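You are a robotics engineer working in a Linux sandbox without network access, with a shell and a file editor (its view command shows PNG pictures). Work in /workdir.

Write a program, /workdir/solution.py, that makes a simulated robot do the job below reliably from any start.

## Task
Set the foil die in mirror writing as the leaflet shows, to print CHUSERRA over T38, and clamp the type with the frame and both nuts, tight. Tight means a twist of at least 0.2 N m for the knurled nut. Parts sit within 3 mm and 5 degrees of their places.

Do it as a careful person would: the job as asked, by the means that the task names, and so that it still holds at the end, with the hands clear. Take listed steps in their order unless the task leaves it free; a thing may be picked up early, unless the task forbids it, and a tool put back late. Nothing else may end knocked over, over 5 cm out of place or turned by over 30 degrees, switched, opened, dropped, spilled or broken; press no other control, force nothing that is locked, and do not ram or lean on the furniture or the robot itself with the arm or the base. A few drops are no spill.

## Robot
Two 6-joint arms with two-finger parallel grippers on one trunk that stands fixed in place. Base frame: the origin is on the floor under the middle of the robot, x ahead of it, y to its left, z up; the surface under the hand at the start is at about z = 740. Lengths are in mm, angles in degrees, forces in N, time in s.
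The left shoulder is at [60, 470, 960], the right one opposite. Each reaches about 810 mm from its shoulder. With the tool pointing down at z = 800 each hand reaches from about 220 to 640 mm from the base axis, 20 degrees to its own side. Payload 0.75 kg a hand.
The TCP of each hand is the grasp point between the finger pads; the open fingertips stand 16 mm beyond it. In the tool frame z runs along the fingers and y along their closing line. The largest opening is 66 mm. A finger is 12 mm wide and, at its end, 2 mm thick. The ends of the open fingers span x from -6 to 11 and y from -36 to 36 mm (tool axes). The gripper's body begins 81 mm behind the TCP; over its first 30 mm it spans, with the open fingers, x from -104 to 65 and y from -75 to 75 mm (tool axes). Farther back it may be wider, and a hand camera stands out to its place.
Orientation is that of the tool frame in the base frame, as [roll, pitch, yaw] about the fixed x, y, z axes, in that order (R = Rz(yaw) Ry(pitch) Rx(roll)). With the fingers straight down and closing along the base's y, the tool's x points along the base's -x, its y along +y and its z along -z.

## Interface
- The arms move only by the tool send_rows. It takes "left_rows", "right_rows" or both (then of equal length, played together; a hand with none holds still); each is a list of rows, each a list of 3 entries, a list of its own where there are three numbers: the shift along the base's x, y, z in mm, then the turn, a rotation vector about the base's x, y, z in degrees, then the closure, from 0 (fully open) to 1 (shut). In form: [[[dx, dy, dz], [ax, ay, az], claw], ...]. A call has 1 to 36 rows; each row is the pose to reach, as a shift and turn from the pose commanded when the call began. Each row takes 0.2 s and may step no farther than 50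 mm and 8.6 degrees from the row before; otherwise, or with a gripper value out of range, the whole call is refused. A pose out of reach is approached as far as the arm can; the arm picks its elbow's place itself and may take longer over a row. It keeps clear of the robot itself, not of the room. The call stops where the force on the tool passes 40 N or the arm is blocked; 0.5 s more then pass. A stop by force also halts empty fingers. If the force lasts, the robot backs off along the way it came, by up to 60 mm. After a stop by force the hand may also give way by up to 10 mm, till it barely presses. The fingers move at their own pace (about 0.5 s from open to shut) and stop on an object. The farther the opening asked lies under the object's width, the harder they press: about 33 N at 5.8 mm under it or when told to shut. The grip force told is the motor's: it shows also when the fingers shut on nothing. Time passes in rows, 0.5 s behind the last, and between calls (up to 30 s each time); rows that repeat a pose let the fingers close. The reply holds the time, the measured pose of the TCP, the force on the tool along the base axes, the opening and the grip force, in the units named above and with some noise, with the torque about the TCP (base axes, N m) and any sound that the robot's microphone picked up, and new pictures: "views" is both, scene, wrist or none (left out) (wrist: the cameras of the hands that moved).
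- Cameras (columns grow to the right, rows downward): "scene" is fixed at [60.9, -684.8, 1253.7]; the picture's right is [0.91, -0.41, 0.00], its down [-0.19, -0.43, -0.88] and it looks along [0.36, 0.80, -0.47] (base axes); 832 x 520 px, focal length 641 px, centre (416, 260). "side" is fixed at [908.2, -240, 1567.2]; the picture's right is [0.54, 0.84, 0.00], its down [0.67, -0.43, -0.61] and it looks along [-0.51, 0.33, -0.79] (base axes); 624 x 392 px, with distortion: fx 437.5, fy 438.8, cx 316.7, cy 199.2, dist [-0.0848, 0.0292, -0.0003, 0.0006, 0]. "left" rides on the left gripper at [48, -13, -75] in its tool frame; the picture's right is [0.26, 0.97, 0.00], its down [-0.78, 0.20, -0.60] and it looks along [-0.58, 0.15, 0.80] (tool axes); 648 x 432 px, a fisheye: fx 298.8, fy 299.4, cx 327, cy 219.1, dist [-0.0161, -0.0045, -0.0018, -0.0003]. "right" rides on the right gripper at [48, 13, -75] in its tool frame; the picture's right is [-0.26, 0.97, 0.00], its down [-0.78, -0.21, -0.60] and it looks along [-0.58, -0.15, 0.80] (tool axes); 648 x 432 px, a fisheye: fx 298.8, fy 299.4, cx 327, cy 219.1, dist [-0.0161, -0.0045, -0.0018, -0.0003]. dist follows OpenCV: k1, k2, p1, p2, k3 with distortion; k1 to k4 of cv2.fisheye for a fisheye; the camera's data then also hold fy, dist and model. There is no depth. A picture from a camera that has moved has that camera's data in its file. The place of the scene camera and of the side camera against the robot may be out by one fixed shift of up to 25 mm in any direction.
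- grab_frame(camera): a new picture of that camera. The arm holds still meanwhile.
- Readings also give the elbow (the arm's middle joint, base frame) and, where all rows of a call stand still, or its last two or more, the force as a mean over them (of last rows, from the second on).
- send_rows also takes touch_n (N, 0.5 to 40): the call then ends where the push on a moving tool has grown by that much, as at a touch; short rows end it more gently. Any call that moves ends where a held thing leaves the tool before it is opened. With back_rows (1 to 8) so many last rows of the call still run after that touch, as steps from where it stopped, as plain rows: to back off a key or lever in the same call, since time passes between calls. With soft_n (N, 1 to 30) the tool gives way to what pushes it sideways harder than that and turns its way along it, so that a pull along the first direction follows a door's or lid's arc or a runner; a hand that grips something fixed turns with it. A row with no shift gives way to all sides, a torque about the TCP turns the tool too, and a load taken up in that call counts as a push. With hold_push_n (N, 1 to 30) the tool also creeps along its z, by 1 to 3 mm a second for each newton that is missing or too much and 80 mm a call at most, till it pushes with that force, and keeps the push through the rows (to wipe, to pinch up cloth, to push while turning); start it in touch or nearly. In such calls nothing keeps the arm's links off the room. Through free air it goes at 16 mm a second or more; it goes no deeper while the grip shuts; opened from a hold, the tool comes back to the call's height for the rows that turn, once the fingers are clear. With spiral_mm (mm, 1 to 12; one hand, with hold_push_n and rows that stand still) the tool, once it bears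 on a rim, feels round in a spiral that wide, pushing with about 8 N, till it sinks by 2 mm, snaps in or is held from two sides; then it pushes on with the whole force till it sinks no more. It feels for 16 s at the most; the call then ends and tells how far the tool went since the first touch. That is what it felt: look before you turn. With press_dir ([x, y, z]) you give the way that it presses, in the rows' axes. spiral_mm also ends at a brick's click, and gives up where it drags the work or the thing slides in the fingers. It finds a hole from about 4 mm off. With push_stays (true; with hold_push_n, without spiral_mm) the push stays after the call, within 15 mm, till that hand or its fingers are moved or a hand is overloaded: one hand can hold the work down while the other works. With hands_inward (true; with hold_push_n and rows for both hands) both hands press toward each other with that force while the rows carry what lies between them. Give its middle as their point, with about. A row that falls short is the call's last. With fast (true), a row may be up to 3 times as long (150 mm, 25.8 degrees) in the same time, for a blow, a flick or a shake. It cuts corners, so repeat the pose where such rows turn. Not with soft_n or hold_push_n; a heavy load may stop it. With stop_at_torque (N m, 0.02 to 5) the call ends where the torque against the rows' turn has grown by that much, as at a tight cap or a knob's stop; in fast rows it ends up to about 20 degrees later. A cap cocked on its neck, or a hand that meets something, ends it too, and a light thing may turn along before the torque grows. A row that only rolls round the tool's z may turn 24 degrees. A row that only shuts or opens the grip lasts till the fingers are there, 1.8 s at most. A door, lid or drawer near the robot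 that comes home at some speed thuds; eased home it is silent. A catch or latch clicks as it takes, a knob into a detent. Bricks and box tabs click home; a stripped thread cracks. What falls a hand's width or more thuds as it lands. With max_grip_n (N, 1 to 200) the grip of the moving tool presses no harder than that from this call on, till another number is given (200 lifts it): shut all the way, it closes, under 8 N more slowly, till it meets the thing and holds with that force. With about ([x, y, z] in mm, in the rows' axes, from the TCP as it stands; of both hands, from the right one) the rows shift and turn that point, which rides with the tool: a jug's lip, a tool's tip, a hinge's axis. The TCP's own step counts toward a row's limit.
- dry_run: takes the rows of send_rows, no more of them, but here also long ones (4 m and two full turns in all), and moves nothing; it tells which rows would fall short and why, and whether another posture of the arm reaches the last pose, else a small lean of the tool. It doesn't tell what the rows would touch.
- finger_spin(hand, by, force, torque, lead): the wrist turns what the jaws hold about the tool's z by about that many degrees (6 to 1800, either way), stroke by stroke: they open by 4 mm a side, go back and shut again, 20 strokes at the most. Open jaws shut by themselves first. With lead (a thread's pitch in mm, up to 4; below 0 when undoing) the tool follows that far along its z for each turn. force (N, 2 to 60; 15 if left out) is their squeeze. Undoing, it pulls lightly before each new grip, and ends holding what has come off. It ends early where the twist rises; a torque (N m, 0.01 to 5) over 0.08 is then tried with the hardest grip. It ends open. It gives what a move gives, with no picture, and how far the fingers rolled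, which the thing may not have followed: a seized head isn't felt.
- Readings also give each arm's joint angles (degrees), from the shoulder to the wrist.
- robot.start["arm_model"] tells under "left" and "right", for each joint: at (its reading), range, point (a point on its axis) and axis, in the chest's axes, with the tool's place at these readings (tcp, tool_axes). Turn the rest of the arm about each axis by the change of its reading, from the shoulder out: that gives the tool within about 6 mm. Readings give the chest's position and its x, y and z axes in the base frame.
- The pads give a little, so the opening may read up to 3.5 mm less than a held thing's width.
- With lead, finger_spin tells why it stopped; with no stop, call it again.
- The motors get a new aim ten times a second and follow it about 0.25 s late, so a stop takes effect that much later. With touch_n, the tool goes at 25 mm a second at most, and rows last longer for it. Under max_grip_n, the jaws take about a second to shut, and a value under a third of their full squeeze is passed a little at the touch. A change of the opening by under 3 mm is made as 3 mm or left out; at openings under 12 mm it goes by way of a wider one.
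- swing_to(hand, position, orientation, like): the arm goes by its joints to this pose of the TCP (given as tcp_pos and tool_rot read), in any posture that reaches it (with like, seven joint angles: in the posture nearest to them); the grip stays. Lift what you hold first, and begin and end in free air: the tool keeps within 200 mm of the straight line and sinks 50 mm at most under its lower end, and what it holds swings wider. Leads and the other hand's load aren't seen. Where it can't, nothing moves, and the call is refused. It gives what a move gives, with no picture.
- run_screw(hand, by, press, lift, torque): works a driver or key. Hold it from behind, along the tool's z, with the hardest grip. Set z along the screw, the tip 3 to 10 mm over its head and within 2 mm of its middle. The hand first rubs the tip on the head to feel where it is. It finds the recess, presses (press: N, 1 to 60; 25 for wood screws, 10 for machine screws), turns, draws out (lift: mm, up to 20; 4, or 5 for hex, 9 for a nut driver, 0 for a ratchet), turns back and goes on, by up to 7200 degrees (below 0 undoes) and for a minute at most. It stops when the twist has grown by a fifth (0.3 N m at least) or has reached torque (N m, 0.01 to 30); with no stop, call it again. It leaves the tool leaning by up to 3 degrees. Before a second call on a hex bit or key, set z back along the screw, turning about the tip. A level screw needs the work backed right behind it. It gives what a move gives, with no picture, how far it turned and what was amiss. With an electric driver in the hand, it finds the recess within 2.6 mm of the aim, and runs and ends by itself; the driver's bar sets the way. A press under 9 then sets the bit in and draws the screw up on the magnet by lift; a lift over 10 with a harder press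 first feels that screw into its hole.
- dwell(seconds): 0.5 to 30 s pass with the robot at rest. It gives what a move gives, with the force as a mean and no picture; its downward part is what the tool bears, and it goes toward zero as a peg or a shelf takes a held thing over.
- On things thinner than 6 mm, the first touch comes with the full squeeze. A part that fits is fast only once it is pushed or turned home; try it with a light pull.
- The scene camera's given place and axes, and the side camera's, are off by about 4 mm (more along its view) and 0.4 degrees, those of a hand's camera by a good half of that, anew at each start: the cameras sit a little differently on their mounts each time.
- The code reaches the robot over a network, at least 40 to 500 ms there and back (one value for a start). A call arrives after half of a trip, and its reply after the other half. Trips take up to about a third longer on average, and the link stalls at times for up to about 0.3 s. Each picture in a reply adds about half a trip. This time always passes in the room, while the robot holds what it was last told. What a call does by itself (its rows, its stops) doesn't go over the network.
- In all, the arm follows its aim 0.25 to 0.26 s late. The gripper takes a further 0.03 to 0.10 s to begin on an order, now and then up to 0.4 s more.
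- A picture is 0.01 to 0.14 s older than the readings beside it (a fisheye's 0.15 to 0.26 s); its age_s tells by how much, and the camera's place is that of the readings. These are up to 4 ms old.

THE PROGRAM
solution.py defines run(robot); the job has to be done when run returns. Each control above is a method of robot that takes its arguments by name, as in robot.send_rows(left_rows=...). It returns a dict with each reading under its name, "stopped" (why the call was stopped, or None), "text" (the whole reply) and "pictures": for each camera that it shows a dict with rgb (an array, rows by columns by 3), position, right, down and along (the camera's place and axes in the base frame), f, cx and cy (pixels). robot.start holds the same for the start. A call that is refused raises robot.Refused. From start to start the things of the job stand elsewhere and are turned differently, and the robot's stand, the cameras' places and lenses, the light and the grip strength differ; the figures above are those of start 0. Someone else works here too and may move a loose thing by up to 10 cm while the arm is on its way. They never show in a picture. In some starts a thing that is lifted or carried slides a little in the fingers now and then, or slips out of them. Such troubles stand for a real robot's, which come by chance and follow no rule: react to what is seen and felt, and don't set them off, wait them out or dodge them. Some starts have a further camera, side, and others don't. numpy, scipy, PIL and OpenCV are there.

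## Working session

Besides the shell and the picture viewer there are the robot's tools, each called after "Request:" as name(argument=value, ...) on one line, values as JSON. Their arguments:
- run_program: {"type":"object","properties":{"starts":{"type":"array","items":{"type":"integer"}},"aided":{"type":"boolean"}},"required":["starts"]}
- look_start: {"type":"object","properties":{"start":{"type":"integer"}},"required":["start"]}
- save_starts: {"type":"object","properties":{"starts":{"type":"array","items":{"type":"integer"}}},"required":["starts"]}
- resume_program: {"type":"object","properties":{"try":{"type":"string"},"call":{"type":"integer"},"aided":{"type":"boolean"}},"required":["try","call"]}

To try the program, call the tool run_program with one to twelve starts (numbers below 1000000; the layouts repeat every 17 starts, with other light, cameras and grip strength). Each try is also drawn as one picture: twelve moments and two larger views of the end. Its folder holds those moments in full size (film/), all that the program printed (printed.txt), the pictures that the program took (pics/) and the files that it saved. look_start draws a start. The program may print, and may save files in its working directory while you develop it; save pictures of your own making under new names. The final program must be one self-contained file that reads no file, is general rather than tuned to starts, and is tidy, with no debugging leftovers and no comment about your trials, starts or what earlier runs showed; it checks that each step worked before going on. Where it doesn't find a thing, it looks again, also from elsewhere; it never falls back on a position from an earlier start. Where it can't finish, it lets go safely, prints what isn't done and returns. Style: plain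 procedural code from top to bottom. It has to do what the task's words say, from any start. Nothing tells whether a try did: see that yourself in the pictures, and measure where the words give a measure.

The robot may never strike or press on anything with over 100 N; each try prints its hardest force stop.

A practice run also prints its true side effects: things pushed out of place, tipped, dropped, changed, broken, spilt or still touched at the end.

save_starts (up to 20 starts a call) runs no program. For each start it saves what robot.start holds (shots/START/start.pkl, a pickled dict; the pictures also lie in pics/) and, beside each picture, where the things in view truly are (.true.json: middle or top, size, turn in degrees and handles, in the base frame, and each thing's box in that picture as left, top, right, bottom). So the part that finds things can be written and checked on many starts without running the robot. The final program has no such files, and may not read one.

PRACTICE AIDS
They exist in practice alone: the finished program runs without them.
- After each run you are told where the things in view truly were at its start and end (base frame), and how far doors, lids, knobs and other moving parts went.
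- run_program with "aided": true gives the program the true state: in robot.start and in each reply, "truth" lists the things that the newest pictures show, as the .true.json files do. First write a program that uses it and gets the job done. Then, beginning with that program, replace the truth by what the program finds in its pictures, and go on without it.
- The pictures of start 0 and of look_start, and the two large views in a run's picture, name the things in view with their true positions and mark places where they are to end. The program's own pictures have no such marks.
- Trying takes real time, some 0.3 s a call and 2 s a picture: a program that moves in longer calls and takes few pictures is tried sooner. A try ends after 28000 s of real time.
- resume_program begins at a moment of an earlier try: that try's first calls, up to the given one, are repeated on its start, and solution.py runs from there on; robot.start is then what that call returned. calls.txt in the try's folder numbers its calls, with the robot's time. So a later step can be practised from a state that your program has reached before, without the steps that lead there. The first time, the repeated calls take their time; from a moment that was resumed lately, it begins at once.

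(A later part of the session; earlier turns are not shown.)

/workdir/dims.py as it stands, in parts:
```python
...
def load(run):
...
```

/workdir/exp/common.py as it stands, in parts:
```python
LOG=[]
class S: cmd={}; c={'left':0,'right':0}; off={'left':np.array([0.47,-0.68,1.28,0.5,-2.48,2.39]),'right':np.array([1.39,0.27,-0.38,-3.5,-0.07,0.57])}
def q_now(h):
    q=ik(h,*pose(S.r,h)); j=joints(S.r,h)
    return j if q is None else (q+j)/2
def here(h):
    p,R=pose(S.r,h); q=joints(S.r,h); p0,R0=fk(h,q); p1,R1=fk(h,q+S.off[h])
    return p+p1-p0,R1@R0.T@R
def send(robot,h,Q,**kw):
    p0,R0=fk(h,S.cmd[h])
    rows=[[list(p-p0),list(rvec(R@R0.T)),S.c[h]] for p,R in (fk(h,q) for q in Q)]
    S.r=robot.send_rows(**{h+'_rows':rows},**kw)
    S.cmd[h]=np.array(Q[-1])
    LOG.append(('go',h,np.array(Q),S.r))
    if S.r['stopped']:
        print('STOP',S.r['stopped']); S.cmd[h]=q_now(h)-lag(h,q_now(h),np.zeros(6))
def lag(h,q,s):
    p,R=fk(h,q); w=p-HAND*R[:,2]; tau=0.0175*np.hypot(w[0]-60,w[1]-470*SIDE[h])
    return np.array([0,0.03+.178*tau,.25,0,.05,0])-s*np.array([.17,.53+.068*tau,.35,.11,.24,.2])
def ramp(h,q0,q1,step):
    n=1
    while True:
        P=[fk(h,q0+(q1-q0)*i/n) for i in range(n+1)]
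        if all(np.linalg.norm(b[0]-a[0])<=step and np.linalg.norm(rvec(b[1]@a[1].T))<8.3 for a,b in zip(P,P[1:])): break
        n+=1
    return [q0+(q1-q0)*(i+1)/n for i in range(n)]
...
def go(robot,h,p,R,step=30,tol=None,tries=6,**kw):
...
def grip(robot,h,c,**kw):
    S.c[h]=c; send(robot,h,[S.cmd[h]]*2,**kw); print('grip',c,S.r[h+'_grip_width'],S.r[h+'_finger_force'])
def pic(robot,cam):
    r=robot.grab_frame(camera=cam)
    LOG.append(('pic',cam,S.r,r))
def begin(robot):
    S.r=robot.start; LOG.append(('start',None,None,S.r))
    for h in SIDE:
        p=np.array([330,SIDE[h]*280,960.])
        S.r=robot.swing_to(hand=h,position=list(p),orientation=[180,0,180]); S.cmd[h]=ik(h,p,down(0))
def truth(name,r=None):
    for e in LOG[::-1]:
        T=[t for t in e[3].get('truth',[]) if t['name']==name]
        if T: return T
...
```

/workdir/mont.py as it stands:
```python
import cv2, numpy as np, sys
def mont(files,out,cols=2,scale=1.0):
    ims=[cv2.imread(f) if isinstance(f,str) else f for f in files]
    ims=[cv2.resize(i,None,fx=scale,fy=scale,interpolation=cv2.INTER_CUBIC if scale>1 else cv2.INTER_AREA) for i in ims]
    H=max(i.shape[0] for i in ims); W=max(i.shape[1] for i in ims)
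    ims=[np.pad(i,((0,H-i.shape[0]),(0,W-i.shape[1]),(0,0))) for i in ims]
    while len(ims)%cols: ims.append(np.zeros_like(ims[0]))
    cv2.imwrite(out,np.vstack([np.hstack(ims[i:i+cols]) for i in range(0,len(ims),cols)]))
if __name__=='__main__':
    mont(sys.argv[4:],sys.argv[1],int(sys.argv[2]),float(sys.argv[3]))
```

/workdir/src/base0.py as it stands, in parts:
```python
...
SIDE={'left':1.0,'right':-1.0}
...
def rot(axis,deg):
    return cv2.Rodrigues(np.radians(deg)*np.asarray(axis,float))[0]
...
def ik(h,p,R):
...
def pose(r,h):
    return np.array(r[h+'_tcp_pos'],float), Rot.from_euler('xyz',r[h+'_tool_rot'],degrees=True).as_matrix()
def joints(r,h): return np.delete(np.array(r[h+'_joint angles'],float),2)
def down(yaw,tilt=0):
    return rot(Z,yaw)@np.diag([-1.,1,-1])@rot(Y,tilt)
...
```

```bash
cd /workdir; python3 - <<'E'
import pickle,numpy as np
np.set_printoptions(suppress=True,linewidth=200,precision=2)
o=pickle.load(open('runs/007_start13/out.pkl','rb'))
for k,v in o.items():
    v=np.array(v); print(k); print(np.c_[v[:,:9],v[:,4]+v[:,5]+v[:,7]])
E
```

```text
zero
[[400.8  -63.8  852.2   -0.39   0.34   0.72  -0.09   0.07   0.15   1.12]
 [400.8  -63.6  852.3   -0.4    0.32   0.69  -0.06   0.02   0.13   1.03]
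 [400.8  -63.5  852.3   -0.4    0.33   0.67  -0.06   0.03   0.14   1.03]
 [400.9  -63.5  852.3   -0.35   0.38   0.66  -0.06   0.04   0.13   1.08]
 [400.9  -63.3  852.3   -0.34   0.4    0.58  -0.01   0.05   0.14   1.03]
 [400.8  -63.2  852.3   -0.34   0.4    0.58  -0.01   0.05   0.15   1.03]
 [400.8  -63.2  852.2   -0.34   0.41   0.58  -0.01   0.04   0.15   1.03]
 [400.8  -63.1  852.1   -0.33   0.42   0.57  -0.01   0.04   0.15   1.03]
 [400.8  -63.   852.    -0.33   0.48   0.5   -0.01   0.1    0.11   1.08]
 [400.7  -63.   851.9   -0.31   0.51   0.46  -0.05   0.15   0.14   1.12]
 [400.7  -63.   851.8   -0.33   0.54   0.42  -0.01   0.19   0.11   1.15]
 [400.6  -62.8  851.6   -0.32   0.55   0.41  -0.01   0.19   0.12   1.15]]
tiny
[[400.6  -62.6  851.5   -0.31   0.62   0.33  -0.01   0.2    0.13   1.15]
 [400.3  -62.1  851.5   -0.24   0.61   0.35   0.03   0.15   0.13   1.11]
 [400.1  -61.9  851.5   -0.23   0.62   0.34   0.03   0.15   0.1    1.11]
 [400.1  -61.8  851.4   -0.21   0.66   0.23  -0.01   0.22   0.13   1.1 ]
 [400.   -61.7  851.3   -0.2    0.66   0.23  -0.01   0.21   0.14   1.1 ]
 [399.5  -61.2  851.2   -0.11   0.72   0.22  -0.01   0.21   0.12   1.15]
 [399.5  -61.1  851.2   -0.11   0.73   0.2   -0.01   0.22   0.13   1.15]
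 [399.5  -61.1  851.1   -0.11   0.74   0.21  -0.01   0.21   0.13   1.15]
 [399.5  -61.   851.1   -0.11   0.74   0.14  -0.01   0.27   0.13   1.15]
 [399.5  -60.9  851.1   -0.1    0.75   0.12  -0.01   0.27   0.13   1.15]
 [399.4  -60.9  851.    -0.1    0.75   0.14  -0.01   0.26   0.14   1.15]
 [399.4  -60.8  850.9   -0.1    0.81   0.13  -0.01   0.26   0.14   1.2 ]]
tiny10
[[399.4  -60.8  850.7   -0.1    0.82   0.14  -0.01   0.25   0.14   1.2 ]
 [399.3  -60.9  850.2   -0.1    0.87   0.08   0.     0.31   0.14   1.27]
 [399.1  -61.   849.7   -0.09   0.92   0.14   0.     0.26   0.14   1.32]
 [399.1  -60.9  849.8   -0.09   0.92   0.12   0.     0.27   0.14   1.32]
 [399.2  -60.8  849.7   -0.09   0.94   0.05   0.     0.28   0.14   1.27]
 [398.7  -61.   849.    -0.04   0.94   0.18   0.04   0.24   0.13   1.35]
 [398.6  -61.   848.9   -0.03   1.01   0.14   0.01   0.29   0.16   1.44]
 [398.7  -60.8  848.9   -0.03   1.01   0.1    0.04   0.25   0.13   1.35]]
step
[[400.4  -61.9  851.6   -0.13   0.49   0.57  -0.28  -0.17  -0.06   0.89]
 [400.7  -62.2  852.6   -0.24   0.32   0.65  -0.07  -0.22  -0.26   0.75]
 [399.4  -61.7  852.2   -0.01   0.14   0.99  -0.33  -0.54  -0.09   0.59]
 [401.1  -61.3  852.1   -0.14   0.69   0.05  -0.28   0.23  -0.36   0.97]
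 [401.4  -62.6  851.6   -0.32   0.46   0.54  -0.11  -0.2   -0.53   0.8 ]
 [399.2  -64.2  851.    -0.2   -0.08   1.69  -0.32  -0.84  -0.33   0.76]
 [401.   -61.4  850.3   -0.11   0.63   0.53  -0.41  -0.43  -0.27   0.73]
 [399.3  -62.9  851.8   -0.19  -0.08   1.56  -0.11  -0.92  -0.46   0.55]]
still
[[400.3  -61.9  852.5   -0.12   0.2    0.94  -0.29  -0.53  -0.4    0.61]
 [399.9  -61.8  851.7   -0.11   0.36   0.72  -0.23  -0.29   0.06   0.79]
 [400.   -61.2  852.4   -0.1    0.37   0.58  -0.2   -0.19  -0.24   0.76]
 [399.8  -61.4  852.    -0.01   0.44   0.53  -0.41  -0.12  -0.26   0.85]
 [399.9  -61.3  852.1   -0.1    0.61   0.23  -0.19   0.24   0.06   1.09]
 [399.1  -62.4  853.1   -0.11   0.13   0.87  -0.19  -0.13  -0.05   0.87]
 [399.5  -61.6  852.1   -0.02   0.21   0.96  -0.33  -0.49  -0.09   0.69]
 [398.8  -61.1  851.8   -0.01   0.34   0.75  -0.11  -0.25  -0.17   0.84]]
slow
[[400.7  -60.8  853.6   -0.1    0.23   0.63  -0.3   -0.37  -0.27   0.48]
 [399.   -62.   851.7   -0.03   0.18   1.07  -0.28  -0.41   0.09   0.83]
 [400.2  -61.5  851.8   -0.13   0.45   0.53  -0.16  -0.15  -0.19   0.84]
 [400.2  -61.4  851.4   -0.12   0.66   0.22  -0.19   0.11  -0.21   1.  ]
 [399.8  -61.9  851.6   -0.11   0.46   0.59  -0.23  -0.08  -0.19   0.96]
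 [400.   -61.6  852.8   -0.11   0.32   0.58  -0.2   -0.09  -0.25   0.81]
 [399.3  -61.6  851.6   -0.1    0.44   0.62  -0.1   -0.05  -0.31   1.01]
 [400.2  -61.5  852.7   -0.13   0.42   0.45  -0.16  -0.03  -0.23   0.84]]
touch
[[399.3  -61.9  854.4   -0.09  -0.06   0.96  -0.2   -0.26  -0.33   0.64]
 [398.7  -61.9  851.9   -0.01   0.1    1.24  -0.28  -0.63   0.15   0.71]
 [398.8  -61.6  853.7   -0.03   0.12   0.83  -0.16  -0.12   0.07   0.83]
 [400.   -63.5  851.4   -0.23   0.11   1.27  -0.19  -0.63  -0.34   0.76]
 [400.1  -61.7  852.3   -0.12   0.24   0.9   -0.2   -0.49  -0.36   0.64]
 [399.8  -61.2  850.7   -0.01   0.42   0.9   -0.32  -0.62  -0.34   0.69]
 [399.8  -61.   851.5   -0.13   0.57   0.39   0.02  -0.01  -0.06   0.95]
 [399.1  -61.1  853.2    0.07   0.14   0.79  -0.38  -0.29  -0.15   0.64]]
swing
[[399.5  -62.   853.    -0.11   0.09   1.    -0.2   -0.45  -0.35   0.64]
 [400.2  -61.9  852.7   -0.1    0.21   0.85  -0.38  -0.42  -0.02   0.64]
 [400.3  -62.1  852.5   -0.12   0.21   0.87  -0.33  -0.44  -0.14   0.64]
 [400.3  -62.   852.5   -0.13   0.35   0.56  -0.28  -0.11  -0.26   0.8 ]
 [400.5  -61.9  852.4   -0.21   0.42   0.47  -0.11  -0.05  -0.46   0.84]
 [400.   -62.3  852.8   -0.13   0.29   0.68  -0.28  -0.12  -0.36   0.85]
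 [400.3  -61.8  853.1   -0.13   0.1    1.02  -0.26  -0.61  -0.07   0.51]
 [400.1  -62.5  852.5   -0.2    0.32   0.72  -0.19  -0.11  -0.24   0.93]]
```

```bash
cd /workdir; cat > exp/e5.py <<'E'
def near(name,p):
    return min(truth(name),key=lambda t:np.linalg.norm(np.array(t['centre'])-p))
def st(robot,h,name,tag):
    pic(robot,h); p=here(h)[0]; t=near(name,p); print(tag,'tcp',p,t['centre'],t['yaw'],t['tilt'],'w',S.r[h+'_grip_width'],'holder',truth('type holder')[0]['centre'],truth('type holder')[0]['yaw'])
def anchor(robot,h,dz):
    S.r=robot.send_rows(**{h+'_rows':[[[0,0,dz*i/3],[0,0,0],S.c[h]] for i in (1,2,3)]}); p,R=pose(S.r,h)
    S.r=robot.swing_to(hand=h,position=list(p),orientation=S.r[h+'_tool_rot']); S.cmd[h]=ik(h,p,R)
def main(robot):
    begin(robot)
    RH=rot(Z,-90.3); tH=np.array([388.1,20.6,748])
    h='right'; c=np.array([315,-196.,0]); R=down(-45)
    go(robot,h,c+[0,0,820],R); grip(robot,h,.35); go(robot,h,c+[0,0,767],R,tol=1.5,step=12); grip(robot,h,1)
    go(robot,h,c+[0,0,840],R); st(robot,h,'knurled nut','lifted')
    t=tH+RH@[75,0,0]
    go(robot,h,t+[0,0,90],R); go(robot,h,t+[0,0,66],R,tol=.7); st(robot,h,'knurled nut','over')
    d=np.array(near('knurled nut',t)['centre'])-here(h)[0]; print(d,t)
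    go(robot,h,t-d+[0,0,45-2],R,step=3); st(robot,h,'knurled nut','on')
    for k in range(6):
        S.r=robot.finger_spin(hand=h,by=360 if k<2 else 1800,force=15,torque=.3,lead=1.0); LOG.append(('spin',h,None,S.r)); print({k:v for k,v in S.r.items() if not k.startswith(('left','chest','text','truth'))})
        st(robot,h,'knurled nut','spun')
    S.c[h]=.4; anchor(robot,h,50)
    t=tH+RH@[-75,0,0]; go(robot,h,[330,-280,900],down(0))
    h='left'; R=down(0); go(robot,h,t+[0,0,90],R); grip(robot,h,.6); go(robot,h,t+[0,0,43],R,tol=1.5,step=12); grip(robot,h,1); st(robot,h,'type holder','stud')
    for k in range(1,5):
        go(robot,h,t+[0,20*k,43],R,step=5); st(robot,h,'type holder','drag'); print(S.r[h+'_force'])
    grip(robot,h,.6); go(robot,h,t+[0,80,120],R); st(robot,h,'type holder','end')
E
cat src/base0.py exp/common.py exp/e5.py > solution.py
```

```text
(no output)
```

Request:
run_program(starts=[13], aided=true)

```text
start 13: the program ran to its end; ended at 95 s after 48 calls; force stops 0; side effects: none; picture: runs/008_start13/film.png
truly, at the start (base frame, mm): type holder middle [388.0, 21.0, 768.0], turned -90.0 degrees; letter c type middle [318.0, -50.0, 762.0], turned -73.0 degrees; letter h type middle [505.0, 35.0, 762.0], turned 100.0 degrees; letter u type middle [259.0, 29.0, 747.0], turned -178.0 degrees; letter s type middle [269.0, 195.0, 754.0], turned 4.0 degrees; letter e type middle [444.0, 214.0, 762.0], turned 135.0 degrees; letter r type middle [496.0, 115.0, 762.0], turned 91.0 degrees; letter r type middle [312.0, -98.0, 762.0], turned 97.0 degrees; letter a type middle [455.0, -224.0, 762.0], turned 35.0 degrees; letter t type middle [333.0, -151.0, 762.0], turned -146.0 degrees; figure three type middle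 [496.0, 78.0, 762.0], turned -9.0 degrees; figure eight type middle [468.0, -298.0, 762.0], turned -70.0 degrees; clamp frame middle [452.0, 337.0, 752.0], turned 93.0 degrees; knurled nut middle [491.0, -40.0, 753.0], turned -136.0 degrees; knurled nut middle [315.0, -196.0, 753.0], turned -35.0 degrees; letter o type middle [374.0, 260.0, 762.0], turned -90.0 degrees
truly, at the end (base frame, mm): type holder middle [384.0, 85.0, 768.0], turned -88.0 degrees; letter c type middle [318.0, -50.0, 762.0], turned -73.0 degrees; letter h type middle [505.0, 35.0, 762.0], turned 100.0 degrees; letter u type middle [259.0, 29.0, 747.0], turned -178.0 degrees; letter s type middle [269.0, 195.0, 754.0], turned 4.0 degrees; letter e type middle [444.0, 214.0, 762.0], turned 135.0 degrees; letter r type middle [496.0, 115.0, 762.0], turned 91.0 degrees; letter r type middle [312.0, -98.0, 762.0], turned 97.0 degrees; letter a type middle [455.0, -224.0, 762.0], turned 35.0 degrees; letter t type middle [333.0, -151.0, 762.0], turned -146.0 degrees; figure three type middle [496.0, 78.0, 762.0], turned -9.0 degrees; figure eight type middle [468.0, -298.0, 762.0], turned -70.0 degrees; clamp frame middle [452.0, 337.0, 752.0], turned 93.0 degrees; knurled nut middle [491.0, -40.0, 753.0], turned -136.0 degrees; knurled nut middle [393.0, -1.0, 781.0], turned -131.0 degrees; letter o type middle [374.0, 260.0, 762.0], turned -90.0 degrees
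d nothing', 'clock': 52.4, 'right_tcp_pos': [389.3, -56.1, 813.7], 'right_tool_rot': [-176.9, -0.1, 58.8], 'right_force': [-3.9, -5.1, -0.5], 'right_mean force': [-4.04, -4.72, -0.65], 'right_wrist_torque': [0.17, -0.19, -0.01], 'right_grip_width': 0.0, 'right_finger_force': 22.1, 'right_joint angles': [50.4, 44.9, 0.0, 68.1, 3.3, 67.3, 170.2], 'right_elbow': [222.1, -274.0, 1130.0], 'fingers rolled': 0.0, 'strokes': 0, 'pictures': {}}
spun tcp [388.94 -53.99 812.75] [398.0, -65.0, 781.0] -128.0 53 w 0.0 holder [388.0, 21.0, 768.0] -90.0
{'stopped': 'the jaws are shut, and hold nothing', 'clock': 55.6, 'right_tcp_pos': [389.4, -55.9, 813.9], 'right_tool_rot': [-176.9, -0.1, 58.8], 'right_force': [-3.0, -3.0, -0.1], 'right_mean force': [-3.15, -3.73, -0.25], 'right_wrist_torque': [0.11, -0.11, 0.01], 'right_grip_width': 0.0, 'right_finger_force': 22.6, 'right_joint angles': [50.4, 44.9, 0.0, 68.1, 3.3, 67.4, 170.2], 'right_elbow': [222.1, -274.0, 1130.0], 'fingers rolled': 0.0, 'strokes': 0, 'pictures': {}}
spun tcp [389.05 -53.8  812.95] [398.0, -65.0, 781.0] -128.0 53 w 0.0 holder [388.0, 21.0, 768.0] -90.0
{'stopped': 'the jaws are shut, and hold nothing', 'clock': 58.8, 'right_tcp_pos': [389.3, -55.8, 813.8], 'right_tool_rot': [-176.9, -0.1, 58.8], 'right_force': [-2.3, -3.0, -0.3], 'right_mean force': [-2.36, -2.66, -0.35], 'right_wrist_torque': [0.1, -0.1, -0.02], 'right_grip_width': 0.0, 'right_finger_force': 22.2, 'right_joint angles': [50.4, 44.9, 0.0, 68.1, 3.3, 67.4, 170.2], 'right_elbow': [222.1, -274.0, 1130.0], 'fingers rolled': 0.0, 'strokes': 0, 'pictures': {}}
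spun tcp [388.95 -53.7  812.85] [398.0, -65.0, 781.0] -128.0 53 w 0.0 holder [388.0, 21.0, 768.0] -90.0
grip 0.6 25.9 0.2
go [2.4 3.1 1.5] [ 0.63 -1.17  0.68] [-0.05  0.01 -0.14]
grip 1 7.3 33.4
stud tcp [389.93  94.6  792.77] [388.0, 20.0, 768.0] -90.0 0 w 7.3 holder [388.0, 20.0, 768.0] -90.0
drag tcp [385.14 101.88 792.72] [386.0, 27.0, 768.0] -89.0 0 w 7.3 holder [386.0, 27.0, 768.0] -89.0
[10.4, -22.6, -4.0]
drag tcp [380.98 119.33 792.47] [385.0, 44.0, 768.0] -88.0 0 w 7.3 holder [385.0, 44.0, 768.0] -88.0
[11.3, -27.6, -3.0]
drag tcp [380.6  139.33 792.05] [384.0, 64.0, 768.0] -88.0 0 w 7.3 holder [384.0, 64.0, 768.0] -88.0
[7.5, -24.6, -0.6]
drag tcp [380.85 158.81 791.63] [384.0, 83.0, 768.0] -88.0 0 w 7.3 holder [384.0, 83.0, 768.0] -88.0
[7.8, -24.6, -2.0]
grip 0.6 26.2 0.1
end tcp [390.19 178.2  863.82] [384.0, 85.0, 768.0] -88.0 0 w 26.2 holder [384.0, 85.0, 768.0] -88.0
```

```bash
cd /workdir; cut -c1-620 runs/008_start13/printed.txt | head -16; python3 mont.py v/a.png 3 1 $(ls runs/008_start13/pics/*.png | grep -v 000_ | head -6)
```

```text
grip 0.35 42.9 0.1
go [1.7 1.8 0.4] [0.42 0.03 0.15] [-0.06 -0.18  0.06]
grip 1 24.3 33.0
lifted tcp [ 315.14 -195.82  839.16] [315.0, -196.0, 825.0] -35.0 0 w 24.3 holder [388.0, 21.0, 768.0] -90.0
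go [0.3] [-0.09  0.21  0.13] [ 0.07 -0.17 -0.09]
over tcp [387.61 -54.19 814.13] [388.0, -54.0, 800.0] -35.0 0 w 24.3 holder [388.0, 21.0, 768.0] -90.0
[  0.39   0.19 -14.13] [387.71 -54.4  748.  ]
on tcp [387.65 -54.65 806.82] [390.0, -56.0, 793.0] -22.0 0 w 23.0 holder [388.0, 21.0, 768.0] -90.0
{'stopped': 'the grip shut on nothing', 'clock': 42.7, 'right_tcp_pos': [389.3, -56.1, 813.4], 'right_tool_rot': [-176.9, -0.1, 58.8], 'right_force': [1.9, 2.2, -0.8], 'right_mean force': [2.24, 2.7, -0.33], 'right_wrist_torque': [0.04, -0.09, -0.01], 'right_grip_width': 0.0, 'right_finger_force': 21.9, 'right_joint angles': [50.4, 44.9, 0.0, 68.2, 3.3, 67.3, 170.2], 'right_elbow': [222.1, -274.0, 1130.0], 'fingers rolled': 50.0, 'strokes': 1, 'pictures': {}}
spun tcp [388.95 -54.   812.45] [398.0, -65.0, 781.0] -128.0 53 w 0.0 holder [388.0, 21.0, 768.0] -90.0
{'stopped': 'the jaws are shut, and hold nothing', 'clock': 45.8, 'right_tcp_pos': [389.1, -56.3, 813.3], 'right_tool_rot': [-176.9, 0.0, 58.8], 'right_force': [1.1, 2.6, 0.4], 'right_mean force': [1.64, 2.07, -0.32], 'right_wrist_torque': [0.02, -0.12, 0.0], 'right_grip_width': 0.0, 'right_finger_force': 22.4, 'right_joint angles': [50.4, 44.9, 0.0, 68.2, 3.3, 67.3, 170.2], 'right_elbow': [222.1, -274.0, 1130.0], 'fingers rolled': 0.0, 'strokes': 0, 'pictures': {}}
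spun tcp [388.75 -54.2  812.35] [398.0, -65.0, 781.0] -128.0 53 w 0.0 holder [388.0, 21.0, 768.0] -90.0
{'stopped': 'the jaws are shut, and hold nothing', 'clock': 49.1, 'right_tcp_pos': [389.1, -56.3, 813.3], 'right_tool_rot': [-176.9, 0.0, 58.8], 'right_force': [-4.9, -4.9, -0.5], 'right_mean force': [-0.85, -0.61, -0.6], 'right_wrist_torque': [0.18, -0.21, 0.02], 'right_grip_width': 0.0, 'right_finger_force': 22.6, 'right_joint angles': [50.4, 44.9, 0.0, 68.2, 3.3, 67.3, 170.2], 'right_elbow': [222.1, -274.0, 1130.0], 'fingers rolled': 0.0, 'strokes': 0, 'pictures': {}}
spun tcp [388.75 -54.2  812.35] [398.0, -65.0, 781.0] -128.0 53 w 0.0 holder [388.0, 21.0, 768.0] -90.0
{'stopped': 'the jaws are shut, and hold nothing', 'clock': 52.4, 'right_tcp_pos': [389.3, -56.1, 813.7], 'right_tool_rot': [-176.9, -0.1, 58.8], 'right_force': [-3.9, -5.1, -0.5], 'right_mean force': [-4.04, -4.72, -0.65], 'right_wrist_torque': [0.17, -0.19, -0.01], 'right_grip_width': 0.0, 'right_finger_force': 22.1, 'right_joint angles': [50.4, 44.9, 0.0, 68.1, 3.3, 67.3, 170.2], 'right_elbow': [222.1, -274.0, 1130.0], 'fingers rolled': 0.0, 'strokes': 0, 'pictures': {}}
spun tcp [388.94 -53.99 812.75] [398.0, -65.0, 781.0] -128.0 53 w 0.0 holder [388.0, 21.0, 768.0] -90.0
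```

View /workdir/v/a.png

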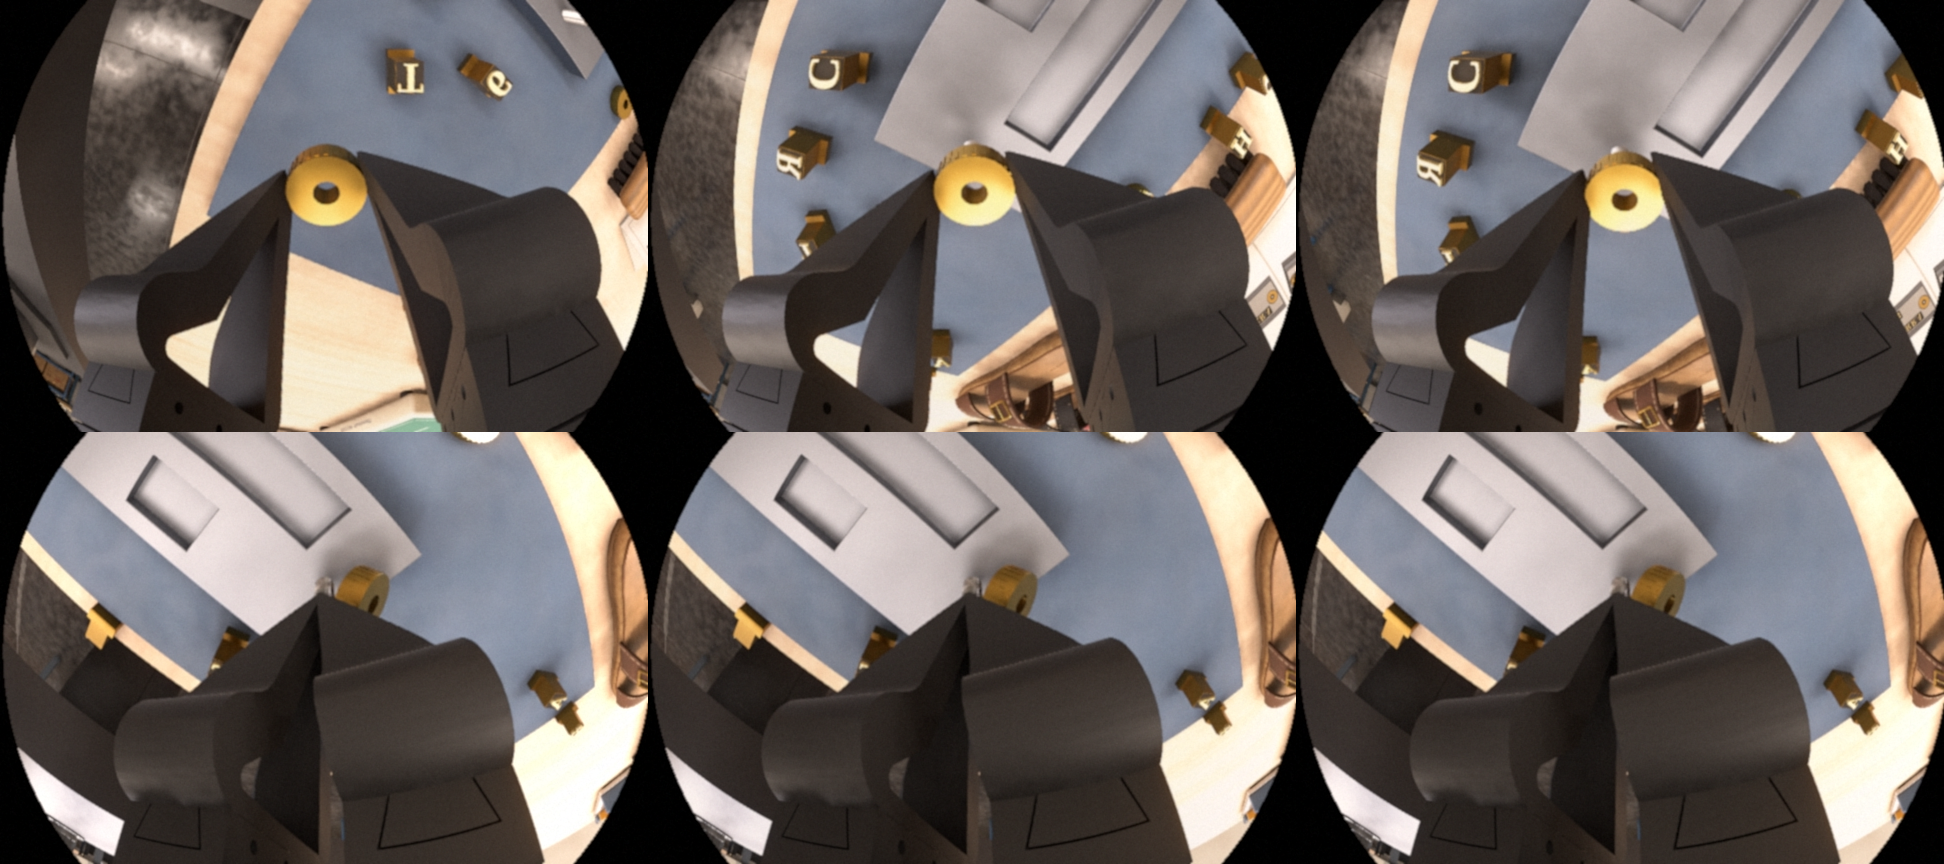

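```bash
cd /workdir
cat > exp/e6.py <<'E'
def near(name,p):
    return min(truth(name),key=lambda t:np.linalg.norm(np.array(t['centre'])-p))
def st(robot,h,name,tag):
    pic(robot,h); p=here(h)[0]; t=near(name,p); print(tag,'tcp',p,t['centre'],t['yaw'],t['tilt'],'w',S.r[h+'_grip_width'],'holder',truth('type holder')[0]['centre'],truth('type holder')[0]['yaw'],'q5',joints(S.r,h)[5])
def main(robot):
    begin(robot)
    RH=rot(Z,-90.3); tH=np.array([388.1,20.6,748])
    h='right'; c=np.array([315,-196.,0]); R=down(-57.5)
    go(robot,h,c+[0,0,820],R); grip(robot,h,.35); go(robot,h,c+[0,0,766],R,tol=1.,step=12); grip(robot,h,1)
    go(robot,h,c+[0,0,840],R); st(robot,h,'knurled nut','lifted')
    t=tH+RH@[75,0,0]
    go(robot,h,t+[0,0,90],R); go(robot,h,t+[0,0,62],R,tol=.5,tries=10); st(robot,h,'knurled nut','over')
    go(robot,h,t+[0,0,54],R,step=2); st(robot,h,'knurled nut','on')
    for k in range(4):
        R=rot(Z,-45)@R; go(robot,h,t+[0,0,54],R); st(robot,h,'knurled nut','turned')
    for k in range(5):
        S.r=robot.finger_spin(hand=h,by=360 if k<2 else 1800,force=15,torque=.3,lead=1.25); LOG.append(('spin',h,None,S.r)); print({k:v for k,v in S.r.items() if not k.startswith(('left','chest','text','truth','right_elbow','right_mean','pic'))})
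        st(robot,h,'knurled nut','spun')
        if 'nothing' in str(S.r['stopped']): break
E
cat src/base0.py exp/common.py exp/e6.py > solution.py
```

```text
(no output)
```

Request:
run_program(starts=[13], aided=true)

```text
start 13: the program ran to its end; ended at 77 s after 34 calls; force stops 0; side effects: none; picture: runs/009_start13/film.png
truly, at the start (base frame, mm): type holder middle [388.0, 21.0, 768.0], turned -90.0 degrees; letter c type middle [318.0, -50.0, 762.0], turned -73.0 degrees; letter h type middle [505.0, 35.0, 762.0], turned 100.0 degrees; letter u type middle [259.0, 29.0, 747.0], turned -178.0 degrees; letter s type middle [269.0, 195.0, 754.0], turned 4.0 degrees; letter e type middle [444.0, 214.0, 762.0], turned 135.0 degrees; letter r type middle [496.0, 115.0, 762.0], turned 91.0 degrees; letter r type middle [312.0, -98.0, 762.0], turned 97.0 degrees; letter a type middle [455.0, -224.0, 762.0], turned 35.0 degrees; letter t type middle [333.0, -151.0, 762.0], turned -146.0 degrees; figure three type middle [496.0, 78.0, 762.0], turned -9.0 degrees; figure eight type middle [468.0, -298.0, 762.0], turned -70.0 degrees; clamp frame middle [452.0, 337.0, 752.0], turned 93.0 degrees; knurled nut middle [491.0, -40.0, 753.0], turned -136.0 degrees; knurled nut middle [315.0, -196.0, 753.0], turned -35.0 degrees; letter o type middle [374.0, 260.0, 762.0], turned -90.0 degrees
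truly, at the end (base frame, mm): type holder middle [388.0, 21.0, 768.0], turned -90.0 degrees; letter c type middle [318.0, -50.0, 762.0], turned -73.0 degrees; letter h type middle [505.0, 35.0, 762.0], turned 100.0 degrees; letter u type middle [259.0, 29.0, 747.0], turned -178.0 degrees; letter s type middle [269.0, 195.0, 754.0], turned 4.0 degrees; letter e type middle [444.0, 214.0, 762.0], turned 135.0 degrees; letter r type middle [496.0, 115.0, 762.0], turned 91.0 degrees; letter r type middle [312.0, -98.0, 762.0], turned 97.0 degrees; letter a type middle [455.0, -224.0, 762.0], turned 35.0 degrees; letter t type middle [333.0, -151.0, 762.0], turned -146.0 degrees; figure three type middle [496.0, 78.0, 762.0], turned -9.0 degrees; figure eight type middle [468.0, -298.0, 762.0], turned -70.0 degrees; clamp frame middle [452.0, 337.0, 752.0], turned 93.0 degrees; knurled nut middle [491.0, -40.0, 753.0], turned -136.0 degrees; knurled nut middle [373.0, -107.0, 759.0], turned -67.0 degrees; figure six type middle [372.0, -126.0, 763.0], turned -89.0 degrees
grip 0.35 42.9 0.1
go [0.9] [-0.61 -0.64  0.21] [ 0.33 -0.2  -0.01]
grip 1 23.2 33.1
lifted tcp [ 313.86 -196.96  840.36] [314.0, -197.0, 828.0] -35.0 1 w 23.2 holder [388.0, 21.0, 768.0] -90.0 q5 104.0
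go [0.8 2.6 2.5 1.8 1.3 1.1 1.9 3.5 1.9 2.5 2.7] [-1.57 -1.36 -1.73] [-0.35  0.44 -0.13]
over tcp [386.14 -55.76 808.27] [387.0, -55.0, 796.0] -35.0 2 w 23.2 holder [388.0, 21.0, 768.0] -90.0 q5 108.7
on tcp [388.9  -53.44 805.4 ] [390.0, -53.0, 793.0] -35.0 1 w 23.2 holder [388.0, 21.0, 768.0] -90.0 q5 108.7
turned tcp [390.89 -54.14 805.27] [392.0, -54.0, 793.0] -80.0 0 w 23.0 holder [388.0, 21.0, 768.0] -90.0 q5 153.7
turned tcp [382.7  -51.81 805.14] [383.0, -52.0, 793.0] -125.0 0 w 23.0 holder [388.0, 21.0, 768.0] -90.0 q5 -161.4
turned tcp [388.4  -52.78 805.05] [389.0, -52.0, 793.0] -170.0 1 w 23.0 holder [388.0, 21.0, 768.0] -90.0 q5 -116.4
turned tcp [390.54 -54.9  805.05] [391.0, -54.0, 793.0] 144.0 0 w 23.0 holder [388.0, 21.0, 768.0] -90.0 q5 -71.3
{'stopped': 'the grip shut on nothing', 'clock': 75.7, 'right_tcp_pos': [388.4, -60.4, 807.2], 'right_tool_rot': [-178.5, -2.4, 91.8], 'right_force': [-0.4, -0.4, 0.2], 'right_wrist_torque': [0.19, -0.05, 0.03], 'right_grip_width': 0.0, 'right_finger_force': 20.5, 'right_joint angles': [50.2, 43.9, 0.0, 71.5, 3.1, 63.8, 137.1], 'fingers rolled': 220.0, 'strokes': 2}
spun tcp [387.93 -58.11 806.31] [373.0, -107.0, 759.0] -67.0 38 w 0.0 holder [388.0, 21.0, 768.0] -90.0 q5 137.1
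```

```bash
cd /workdir; cut -c1-620 runs/009_start13/printed.txt | head -30; python3 mont.py v/a.png 4 .75 $(ls runs/009_start13/pics/*.png | grep -v 000_ | head -12)
```

```text
grip 0.35 42.9 0.1
go [0.9] [-0.61 -0.64  0.21] [ 0.33 -0.2  -0.01]
grip 1 23.2 33.1
lifted tcp [ 313.86 -196.96  840.36] [314.0, -197.0, 828.0] -35.0 1 w 23.2 holder [388.0, 21.0, 768.0] -90.0 q5 104.0
go [0.8 2.6 2.5 1.8 1.3 1.1 1.9 3.5 1.9 2.5 2.7] [-1.57 -1.36 -1.73] [-0.35  0.44 -0.13]
over tcp [386.14 -55.76 808.27] [387.0, -55.0, 796.0] -35.0 2 w 23.2 holder [388.0, 21.0, 768.0] -90.0 q5 108.7
on tcp [388.9  -53.44 805.4 ] [390.0, -53.0, 793.0] -35.0 1 w 23.2 holder [388.0, 21.0, 768.0] -90.0 q5 108.7
turned tcp [390.89 -54.14 805.27] [392.0, -54.0, 793.0] -80.0 0 w 23.0 holder [388.0, 21.0, 768.0] -90.0 q5 153.7
turned tcp [382.7  -51.81 805.14] [383.0, -52.0, 793.0] -125.0 0 w 23.0 holder [388.0, 21.0, 768.0] -90.0 q5 -161.4
turned tcp [388.4  -52.78 805.05] [389.0, -52.0, 793.0] -170.0 1 w 23.0 holder [388.0, 21.0, 768.0] -90.0 q5 -116.4
turned tcp [390.54 -54.9  805.05] [391.0, -54.0, 793.0] 144.0 0 w 23.0 holder [388.0, 21.0, 768.0] -90.0 q5 -71.3
{'stopped': 'the grip shut on nothing', 'clock': 75.7, 'right_tcp_pos': [388.4, -60.4, 807.2], 'right_tool_rot': [-178.5, -2.4, 91.8], 'right_force': [-0.4, -0.4, 0.2], 'right_wrist_torque': [0.19, -0.05, 0.03], 'right_grip_width': 0.0, 'right_finger_force': 20.5, 'right_joint angles': [50.2, 43.9, 0.0, 71.5, 3.1, 63.8, 137.1], 'fingers rolled': 220.0, 'strokes': 2}
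spun tcp [387.93 -58.11 806.31] [373.0, -107.0, 759.0] -67.0 38 w 0.0 holder [388.0, 21.0, 768.0] -90.0 q5 137.1
```

```bash
cd /workdir; cat >> exp/common.py <<'E'
def near(name,p):
    return min(truth(name),key=lambda t:np.linalg.norm(np.array(t['centre'])-p))
def st(robot,h,name,tag):
    pic(robot,h); p=here(h)[0]; t=near(name,p); print(tag,'tcp',p,t['centre'],t['yaw'],t['tilt'],'w',S.r[h+'_grip_width'],'holder',truth('type holder')[0]['centre'],truth('type holder')[0]['yaw'],'q5',joints(S.r,h)[5])
BIAS={h:np.zeros(6) for h in SIDE}
def smooth(u): u=np.clip(u,0,1); return u**3*(10-15*u+6*u*u)
def land(robot,h,p,R,rise=10,deep=0,learn=.7):
    p=np.array(p,float); qt=ik(h,p,R)-S.off[h]; up=ik(h,p+[0,0,rise],R)-S.off[h]-qt
    s=np.where(np.abs(up)>.3,-np.sign(up),1); side=-s*np.maximum(.7-np.abs(up),0)
    L=lag(h,qt,s)+BIAS[h]; top=qt+up+side; a=top-lag(h,top,np.sign(top-q_now(h)))
    Q=ramp(h,S.cmd[h],a,20)+[a]+[qt+up*(1-smooth((u-.25)/.75))+side*(1-smooth(u/.5))-L for u in np.arange(1,13)/12]
    send(robot,h,Q+[Q[-1]]); e=q_now(h)-qt; BIAS[h]+=learn*e
    return here(h)[0]-p
def rest(r): return {k:v for k,v in r.items() if not k.startswith(('left','chest','text','truth','right_elbow','right_mean','pic'))}
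E
cat > exp/e7.py <<'E'
def main(robot):
    begin(robot)
    RH=rot(Z,-90.3); tH=np.array([388.1,20.6,748])
    h='right'; c=np.array([315,-196.,0]); R=down(122.5)
    go(robot,h,c+[0,0,820],R); grip(robot,h,.35)
    for k in range(6): print(land(robot,h,c+[0,0,790],R))
    print(land(robot,h,c+[0,0,767],R)); grip(robot,h,1)
    go(robot,h,c+[0,0,840],R); st(robot,h,'knurled nut','lifted')
    t=tH+RH@[75,0,0]
    go(robot,h,t+[0,0,90],R)
    for k in range(10): print(land(robot,h,t+[0,0,64],R,learn=.5))
    st(robot,h,'knurled nut','over')
    print(land(robot,h,t+[0,0,56],R,rise=14)); st(robot,h,'knurled nut','on')
    S.r=robot.send_rows(right_rows=[[[0,0,0],[0,0,0],1]]*2,hold_push_n=5,spiral_mm=3); print(rest(S.r)); st(robot,h,'knurled nut','spiral')
    for k in range(3):
        S.r=robot.send_rows(right_rows=[[[0,0,0],[0,0,-15*i],1] for i in range(1,5)],hold_push_n=3); print(rest(S.r)); st(robot,h,'knurled nut','turned')
    for k in range(5):
        S.r=robot.finger_spin(hand=h,by=360 if k<2 else 1800,force=15,torque=.3,lead=1.25); LOG.append(('spin',h,None,S.r)); print(rest(S.r))
        st(robot,h,'knurled nut','spun')
        if 'nothing' in str(S.r['stopped']): break
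E
cat src/base0.py exp/common.py exp/e7.py > solution.py
```

```text
(no output)
```

Request:
run_program(starts=[13], aided=true)

```text
start 13: the program ran to its end; ended at 285 s after 46 calls; force stops 0; side effects: ft nut is still touched; picture: runs/010_start13/film.png
truly, at the start (base frame, mm): type holder middle [388.0, 21.0, 768.0], turned -90.0 degrees; letter c type middle [318.0, -50.0, 762.0], turned -73.0 degrees; letter h type middle [505.0, 35.0, 762.0], turned 100.0 degrees; letter u type middle [259.0, 29.0, 747.0], turned -178.0 degrees; letter s type middle [269.0, 195.0, 754.0], turned 4.0 degrees; letter e type middle [444.0, 214.0, 762.0], turned 135.0 degrees; letter r type middle [496.0, 115.0, 762.0], turned 91.0 degrees; letter r type middle [312.0, -98.0, 762.0], turned 97.0 degrees; letter a type middle [455.0, -224.0, 762.0], turned 35.0 degrees; letter t type middle [333.0, -151.0, 762.0], turned -146.0 degrees; figure three type middle [496.0, 78.0, 762.0], turned -9.0 degrees; figure eight type middle [468.0, -298.0, 762.0], turned -70.0 degrees; clamp frame middle [452.0, 337.0, 752.0], turned 93.0 degrees; knurled nut middle [491.0, -40.0, 753.0], turned -136.0 degrees; knurled nut middle [315.0, -196.0, 753.0], turned -35.0 degrees; letter o type middle [374.0, 260.0, 762.0], turned -90.0 degrees
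truly, at the end (base frame, mm): type holder middle [389.0, 21.0, 768.0], turned -90.0 degrees; letter c type middle [318.0, -50.0, 762.0], turned -73.0 degrees; letter h type middle [505.0, 35.0, 762.0], turned 100.0 degrees; letter u type middle [259.0, 29.0, 747.0], turned -178.0 degrees; letter s type middle [269.0, 195.0, 754.0], turned 4.0 degrees; letter e type middle [444.0, 214.0, 762.0], turned 135.0 degrees; letter r type middle [496.0, 115.0, 762.0], turned 91.0 degrees; letter r type middle [312.0, -98.0, 762.0], turned 97.0 degrees; letter a type middle [455.0, -224.0, 762.0], turned 35.0 degrees; letter t type middle [333.0, -151.0, 762.0], turned -146.0 degrees; figure three type middle [496.0, 78.0, 762.0], turned -9.0 degrees; figure eight type middle [468.0, -298.0, 762.0], turned -70.0 degrees; clamp frame middle [452.0, 337.0, 752.0], turned 93.0 degrees; knurled nut middle [491.0, -40.0, 753.0], turned -136.0 degrees; knurled nut middle [389.0, -54.0, 788.0], turned -123.0 degrees; figure six type middle [372.0, -124.0, 762.0], turned -90.0 degrees
0, -54.0, 789.0] 145.0 0 w 23.0 holder [388.0, 21.0, 768.0] -90.0 q5 113.2
{'stopped': None, 'clock': 179.2, 'right_tcp_pos': [387.8, -55.4, 787.8], 'right_tool_rot': [178.4, 3.5, 57.5], 'right_force': [-4.1, -5.5, -0.2], 'right_wrist_torque': [0.23, -0.2, 0.05], 'right_grip_width': 65.9, 'right_finger_force': 0.1, 'right_joint angles': [52.4, 49.3, 0.0, 64.9, -2.0, 69.1, 175.5], 'fingers rolled': 258.0, 'strokes': 4}
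spun tcp [387.92 -52.78 787.71] [388.0, -54.0, 788.0] -118.0 0 w 65.9 holder [388.0, 21.0, 768.0] -90.0 q5 175.5
{'stopped': 'the arm has no room for the strokes', 'clock': 207.2, 'right_tcp_pos': [387.6, -55.7, 787.8], 'right_tool_rot': [179.1, 3.8, 65.2], 'right_force': [6.8, 8.5, 0.9], 'right_wrist_torque': [-0.24, 0.27, 0.03], 'right_grip_width': 23.2, 'right_finger_force': 12.6, 'right_joint angles': [52.3, 49.4, 0.0, 64.8, -1.8, 69.2, 167.8], 'fingers rolled': 3.0, 'strokes': 3}
spun tcp [387.71 -53.11 787.68] [388.0, -54.0, 788.0] -119.0 0 w 23.2 holder [388.0, 21.0, 768.0] -90.0 q5 167.8
{'stopped': 'the arm has no room for the strokes', 'clock': 232.2, 'right_tcp_pos': [388.1, -56.2, 787.1], 'right_tool_rot': [179.8, 3.4, 56.8], 'right_force': [-1.8, 0.9, 0.9], 'right_wrist_torque': [0.05, -0.24, 0.05], 'right_grip_width': 23.2, 'right_finger_force': 16.2, 'right_joint angles': [51.8, 49.4, 0.0, 64.9, -0.5, 69.0, 175.1], 'fingers rolled': 3.0, 'strokes': 3}
spun tcp [388.11 -53.78 786.74] [388.0, -54.0, 788.0] -119.0 0 w 23.2 holder [388.0, 21.0, 768.0] -90.0 q5 175.1
{'stopped': 'the arm has no room for the strokes', 'clock': 259.2, 'right_tcp_pos': [388.1, -55.9, 786.4], 'right_tool_rot': [-180.0, 3.4, 64.7], 'right_force': [-4.7, -6.0, 0.8], 'right_wrist_torque': [0.24, -0.27, 0.1], 'right_grip_width': 22.7, 'right_finger_force': 16.0, 'right_joint angles': [51.9, 49.4, 0.0, 65.0, -0.7, 68.8, 167.5], 'fingers rolled': 3.0, 'strokes': 3}
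spun tcp [388.11 -53.44 786.08] [389.0, -54.0, 788.0] -121.0 0 w 22.7 holder [389.0, 21.0, 768.0] -90.0 q5 167.5
{'stopped': 'the arm has no room for the strokes', 'clock': 284.6, 'right_tcp_pos': [388.4, -55.6, 785.9], 'right_tool_rot': [-179.9, 3.2, 64.5], 'right_force': [-4.0, -5.4, 0.4], 'right_wrist_torque': [0.22, -0.27, 0.1], 'right_grip_width': 22.4, 'right_finger_force': 13.5, 'right_joint angles': [51.8, 49.5, 0.0, 65.0, -0.6, 68.7, 167.5], 'fingers rolled': 3.0, 'strokes': 3}
spun tcp [388.4  -53.15 785.56] [389.0, -54.0, 788.0] -123.0 0 w 22.4 holder [389.0, 21.0, 768.0] -90.0 q5 167.5
```

```bash
cd /workdir; cut -c1-620 runs/010_start13/printed.txt | head -32; python3 mont.py v/a.png 4 .75 $(ls runs/010_start13/pics/*.png | grep -v 000_ | head -12)
```

```text
grip 0.35 42.9 0.0
[-0.22  0.01 -0.07]
[-1.79  0.95 -0.23]
[-0.49 -1.47 -0.11]
[1.42 0.87 1.23]
[-0.1   0.03  1.2 ]
[-0.07 -0.76 -0.49]
[-0.71  0.06 -1.09]
grip 1 23.0 33.5
lifted tcp [ 315.19 -195.24  840.27] [315.0, -196.0, 827.0] -35.0 0 w 23.0 holder [388.0, 21.0, 768.0] -90.0 q5 -75.8
[ 0.84 -0.57  0.47]
[-0.38  0.19  0.42]
[-0.3  -0.01 -0.5 ]
[0.24 0.17 0.91]
[0.49 0.91 0.02]
[ 0.9  -0.39 -0.18]
[ 0.51 -0.3   0.82]
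[-0.14 -0.11  0.35]
[ 0.19 -0.4  -0.6 ]
[-0.17  0.1  -0.17]
over tcp [387.53 -54.3  811.83] [388.0, -54.0, 799.0] -35.0 0 w 23.0 holder [388.0, 21.0, 768.0] -90.0 q5 -71.2
[ 0.04 -0.05  1.21]
on tcp [387.75 -54.45 805.21] [389.0, -54.0, 792.0] -35.0 0 w 23.0 holder [388.0, 21.0, 768.0] -90.0 q5 -71.5
{'stopped': 'stopped in row 2 (right hand): it sank and bears again, or is held from two sides; the commanded pose is now the measured one', 'clock': 97.7, 'right_tcp_pos': [387.5, -56.5, 803.0], 'right_tool_rot': [178.4, 3.1, -59.7], 'right_force': [-7.5, -9.7, -2.5], 'right_wrist_torque': [0.36, -0.34, -0.06], 'right_grip_width': 23.0, 'right_finger_force': 32.8, 'right_joint angles': [50.3, 45.6, 0.0, 69.0, 3.7, 65.9, -71.6], "right joints allow a turn about the tool's z of": [240.0, -100.0], 'the right tool went since the first touch': [-0.5, 0.0, -3.1], 'stopped in row 2 (right hand)': 'it sank and bears aga
spiral tcp [387.04 -54.4  801.97] [388.0, -54.0, 789.0] -35.0 0 w 23.0 holder [388.0, 21.0, 768.0] -90.0 q5 -71.6
{'stopped': None, 'clock': 100.2, 'right_tcp_pos': [387.6, -56.9, 801.9], 'right_tool_rot': [179.3, 1.8, -119.3], 'right_force': [6.1, 5.8, 10.4], 'right_wrist_torque': [-0.28, 0.62, 0.03], 'right_grip_width': 23.2, 'right_finger_force': 32.5, 'right_joint angles': [51.2, 44.2, 0.0, 71.9, 1.1, 62.2, -10.1], "right joints allow a turn about the tool's z of": [180.0, -160.0]}
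turned tcp [387.12 -54.24 801.36] [388.0, -54.0, 789.0] -94.0 0 w 23.2 holder [388.0, 21.0, 768.0] -90.0 q5 -10.1
{'stopped': None, 'clock': 102.5, 'right_tcp_pos': [387.2, -57.3, 801.1], 'right_tool_rot': [-179.3, 2.5, -179.2], 'right_force': [-13.6, -17.4, 2.8], 'right_wrist_torque': [0.46, 0.07, 0.03], 'right_grip_width': 23.2, 'right_finger_force': 33.4, 'right_joint angles': [52.5, 44.7, 0.0, 71.2, -2.6, 63.2, 52.9], "right joints allow a turn about the tool's z of": [120.0, -220.0]}
turned tcp [387.06 -54.23 801.18] [388.0, -54.0, 789.0] -155.0 0 w 23.2 holder [388.0, 21.0, 768.0] -90.0 q5 52.9
{'stopped': None, 'clock': 105.2, 'right_tcp_pos': [386.8, -56.9, 800.4], 'right_tool_rot': [-178.8, 4.0, 121.0], 'right_force': [-10.2, -13.5, 11.3], 'right_wrist_torque': [-0.15, 0.2, 0.09], 'right_grip_width': 23.0, 'right_finger_force': 33.3, 'right_joint angles': [52.9, 47.3, 0.0, 66.4, -3.4, 68.9, 113.2], "right joints allow a turn about the tool's z of": [60.0, -280.0]}
turned tcp [387.05 -54.08 800.61] [388.0, -54.0, 789.0] 145.0 0 w 23.0 holder [388.0, 21.0, 768.0] -90.0 q5 113.2
{'stopped': None, 'clock': 179.2, 'right_tcp_pos': [387.8, -55.4, 787.8], 'right_tool_rot': [178.4, 3.5, 57.5], 'right_force': [-4.1, -5.5, -0.2], 'right_wrist_torque': [0.23, -0.2, 0.05], 'right_grip_width': 65.9, 'right_finger_force': 0.1, 'right_joint angles': [52.4, 49.3, 0.0, 64.9, -2.0, 69.1, 175.5], 'fingers rolled': 258.0, 'strokes': 4}
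```

```bash
cd /workdir
python3 mont.py v/a.png 5 .6 $(for s in $(seq 0 16); do echo shots/$s/pics/000_right.png; done)
```

```text
(no output)
```

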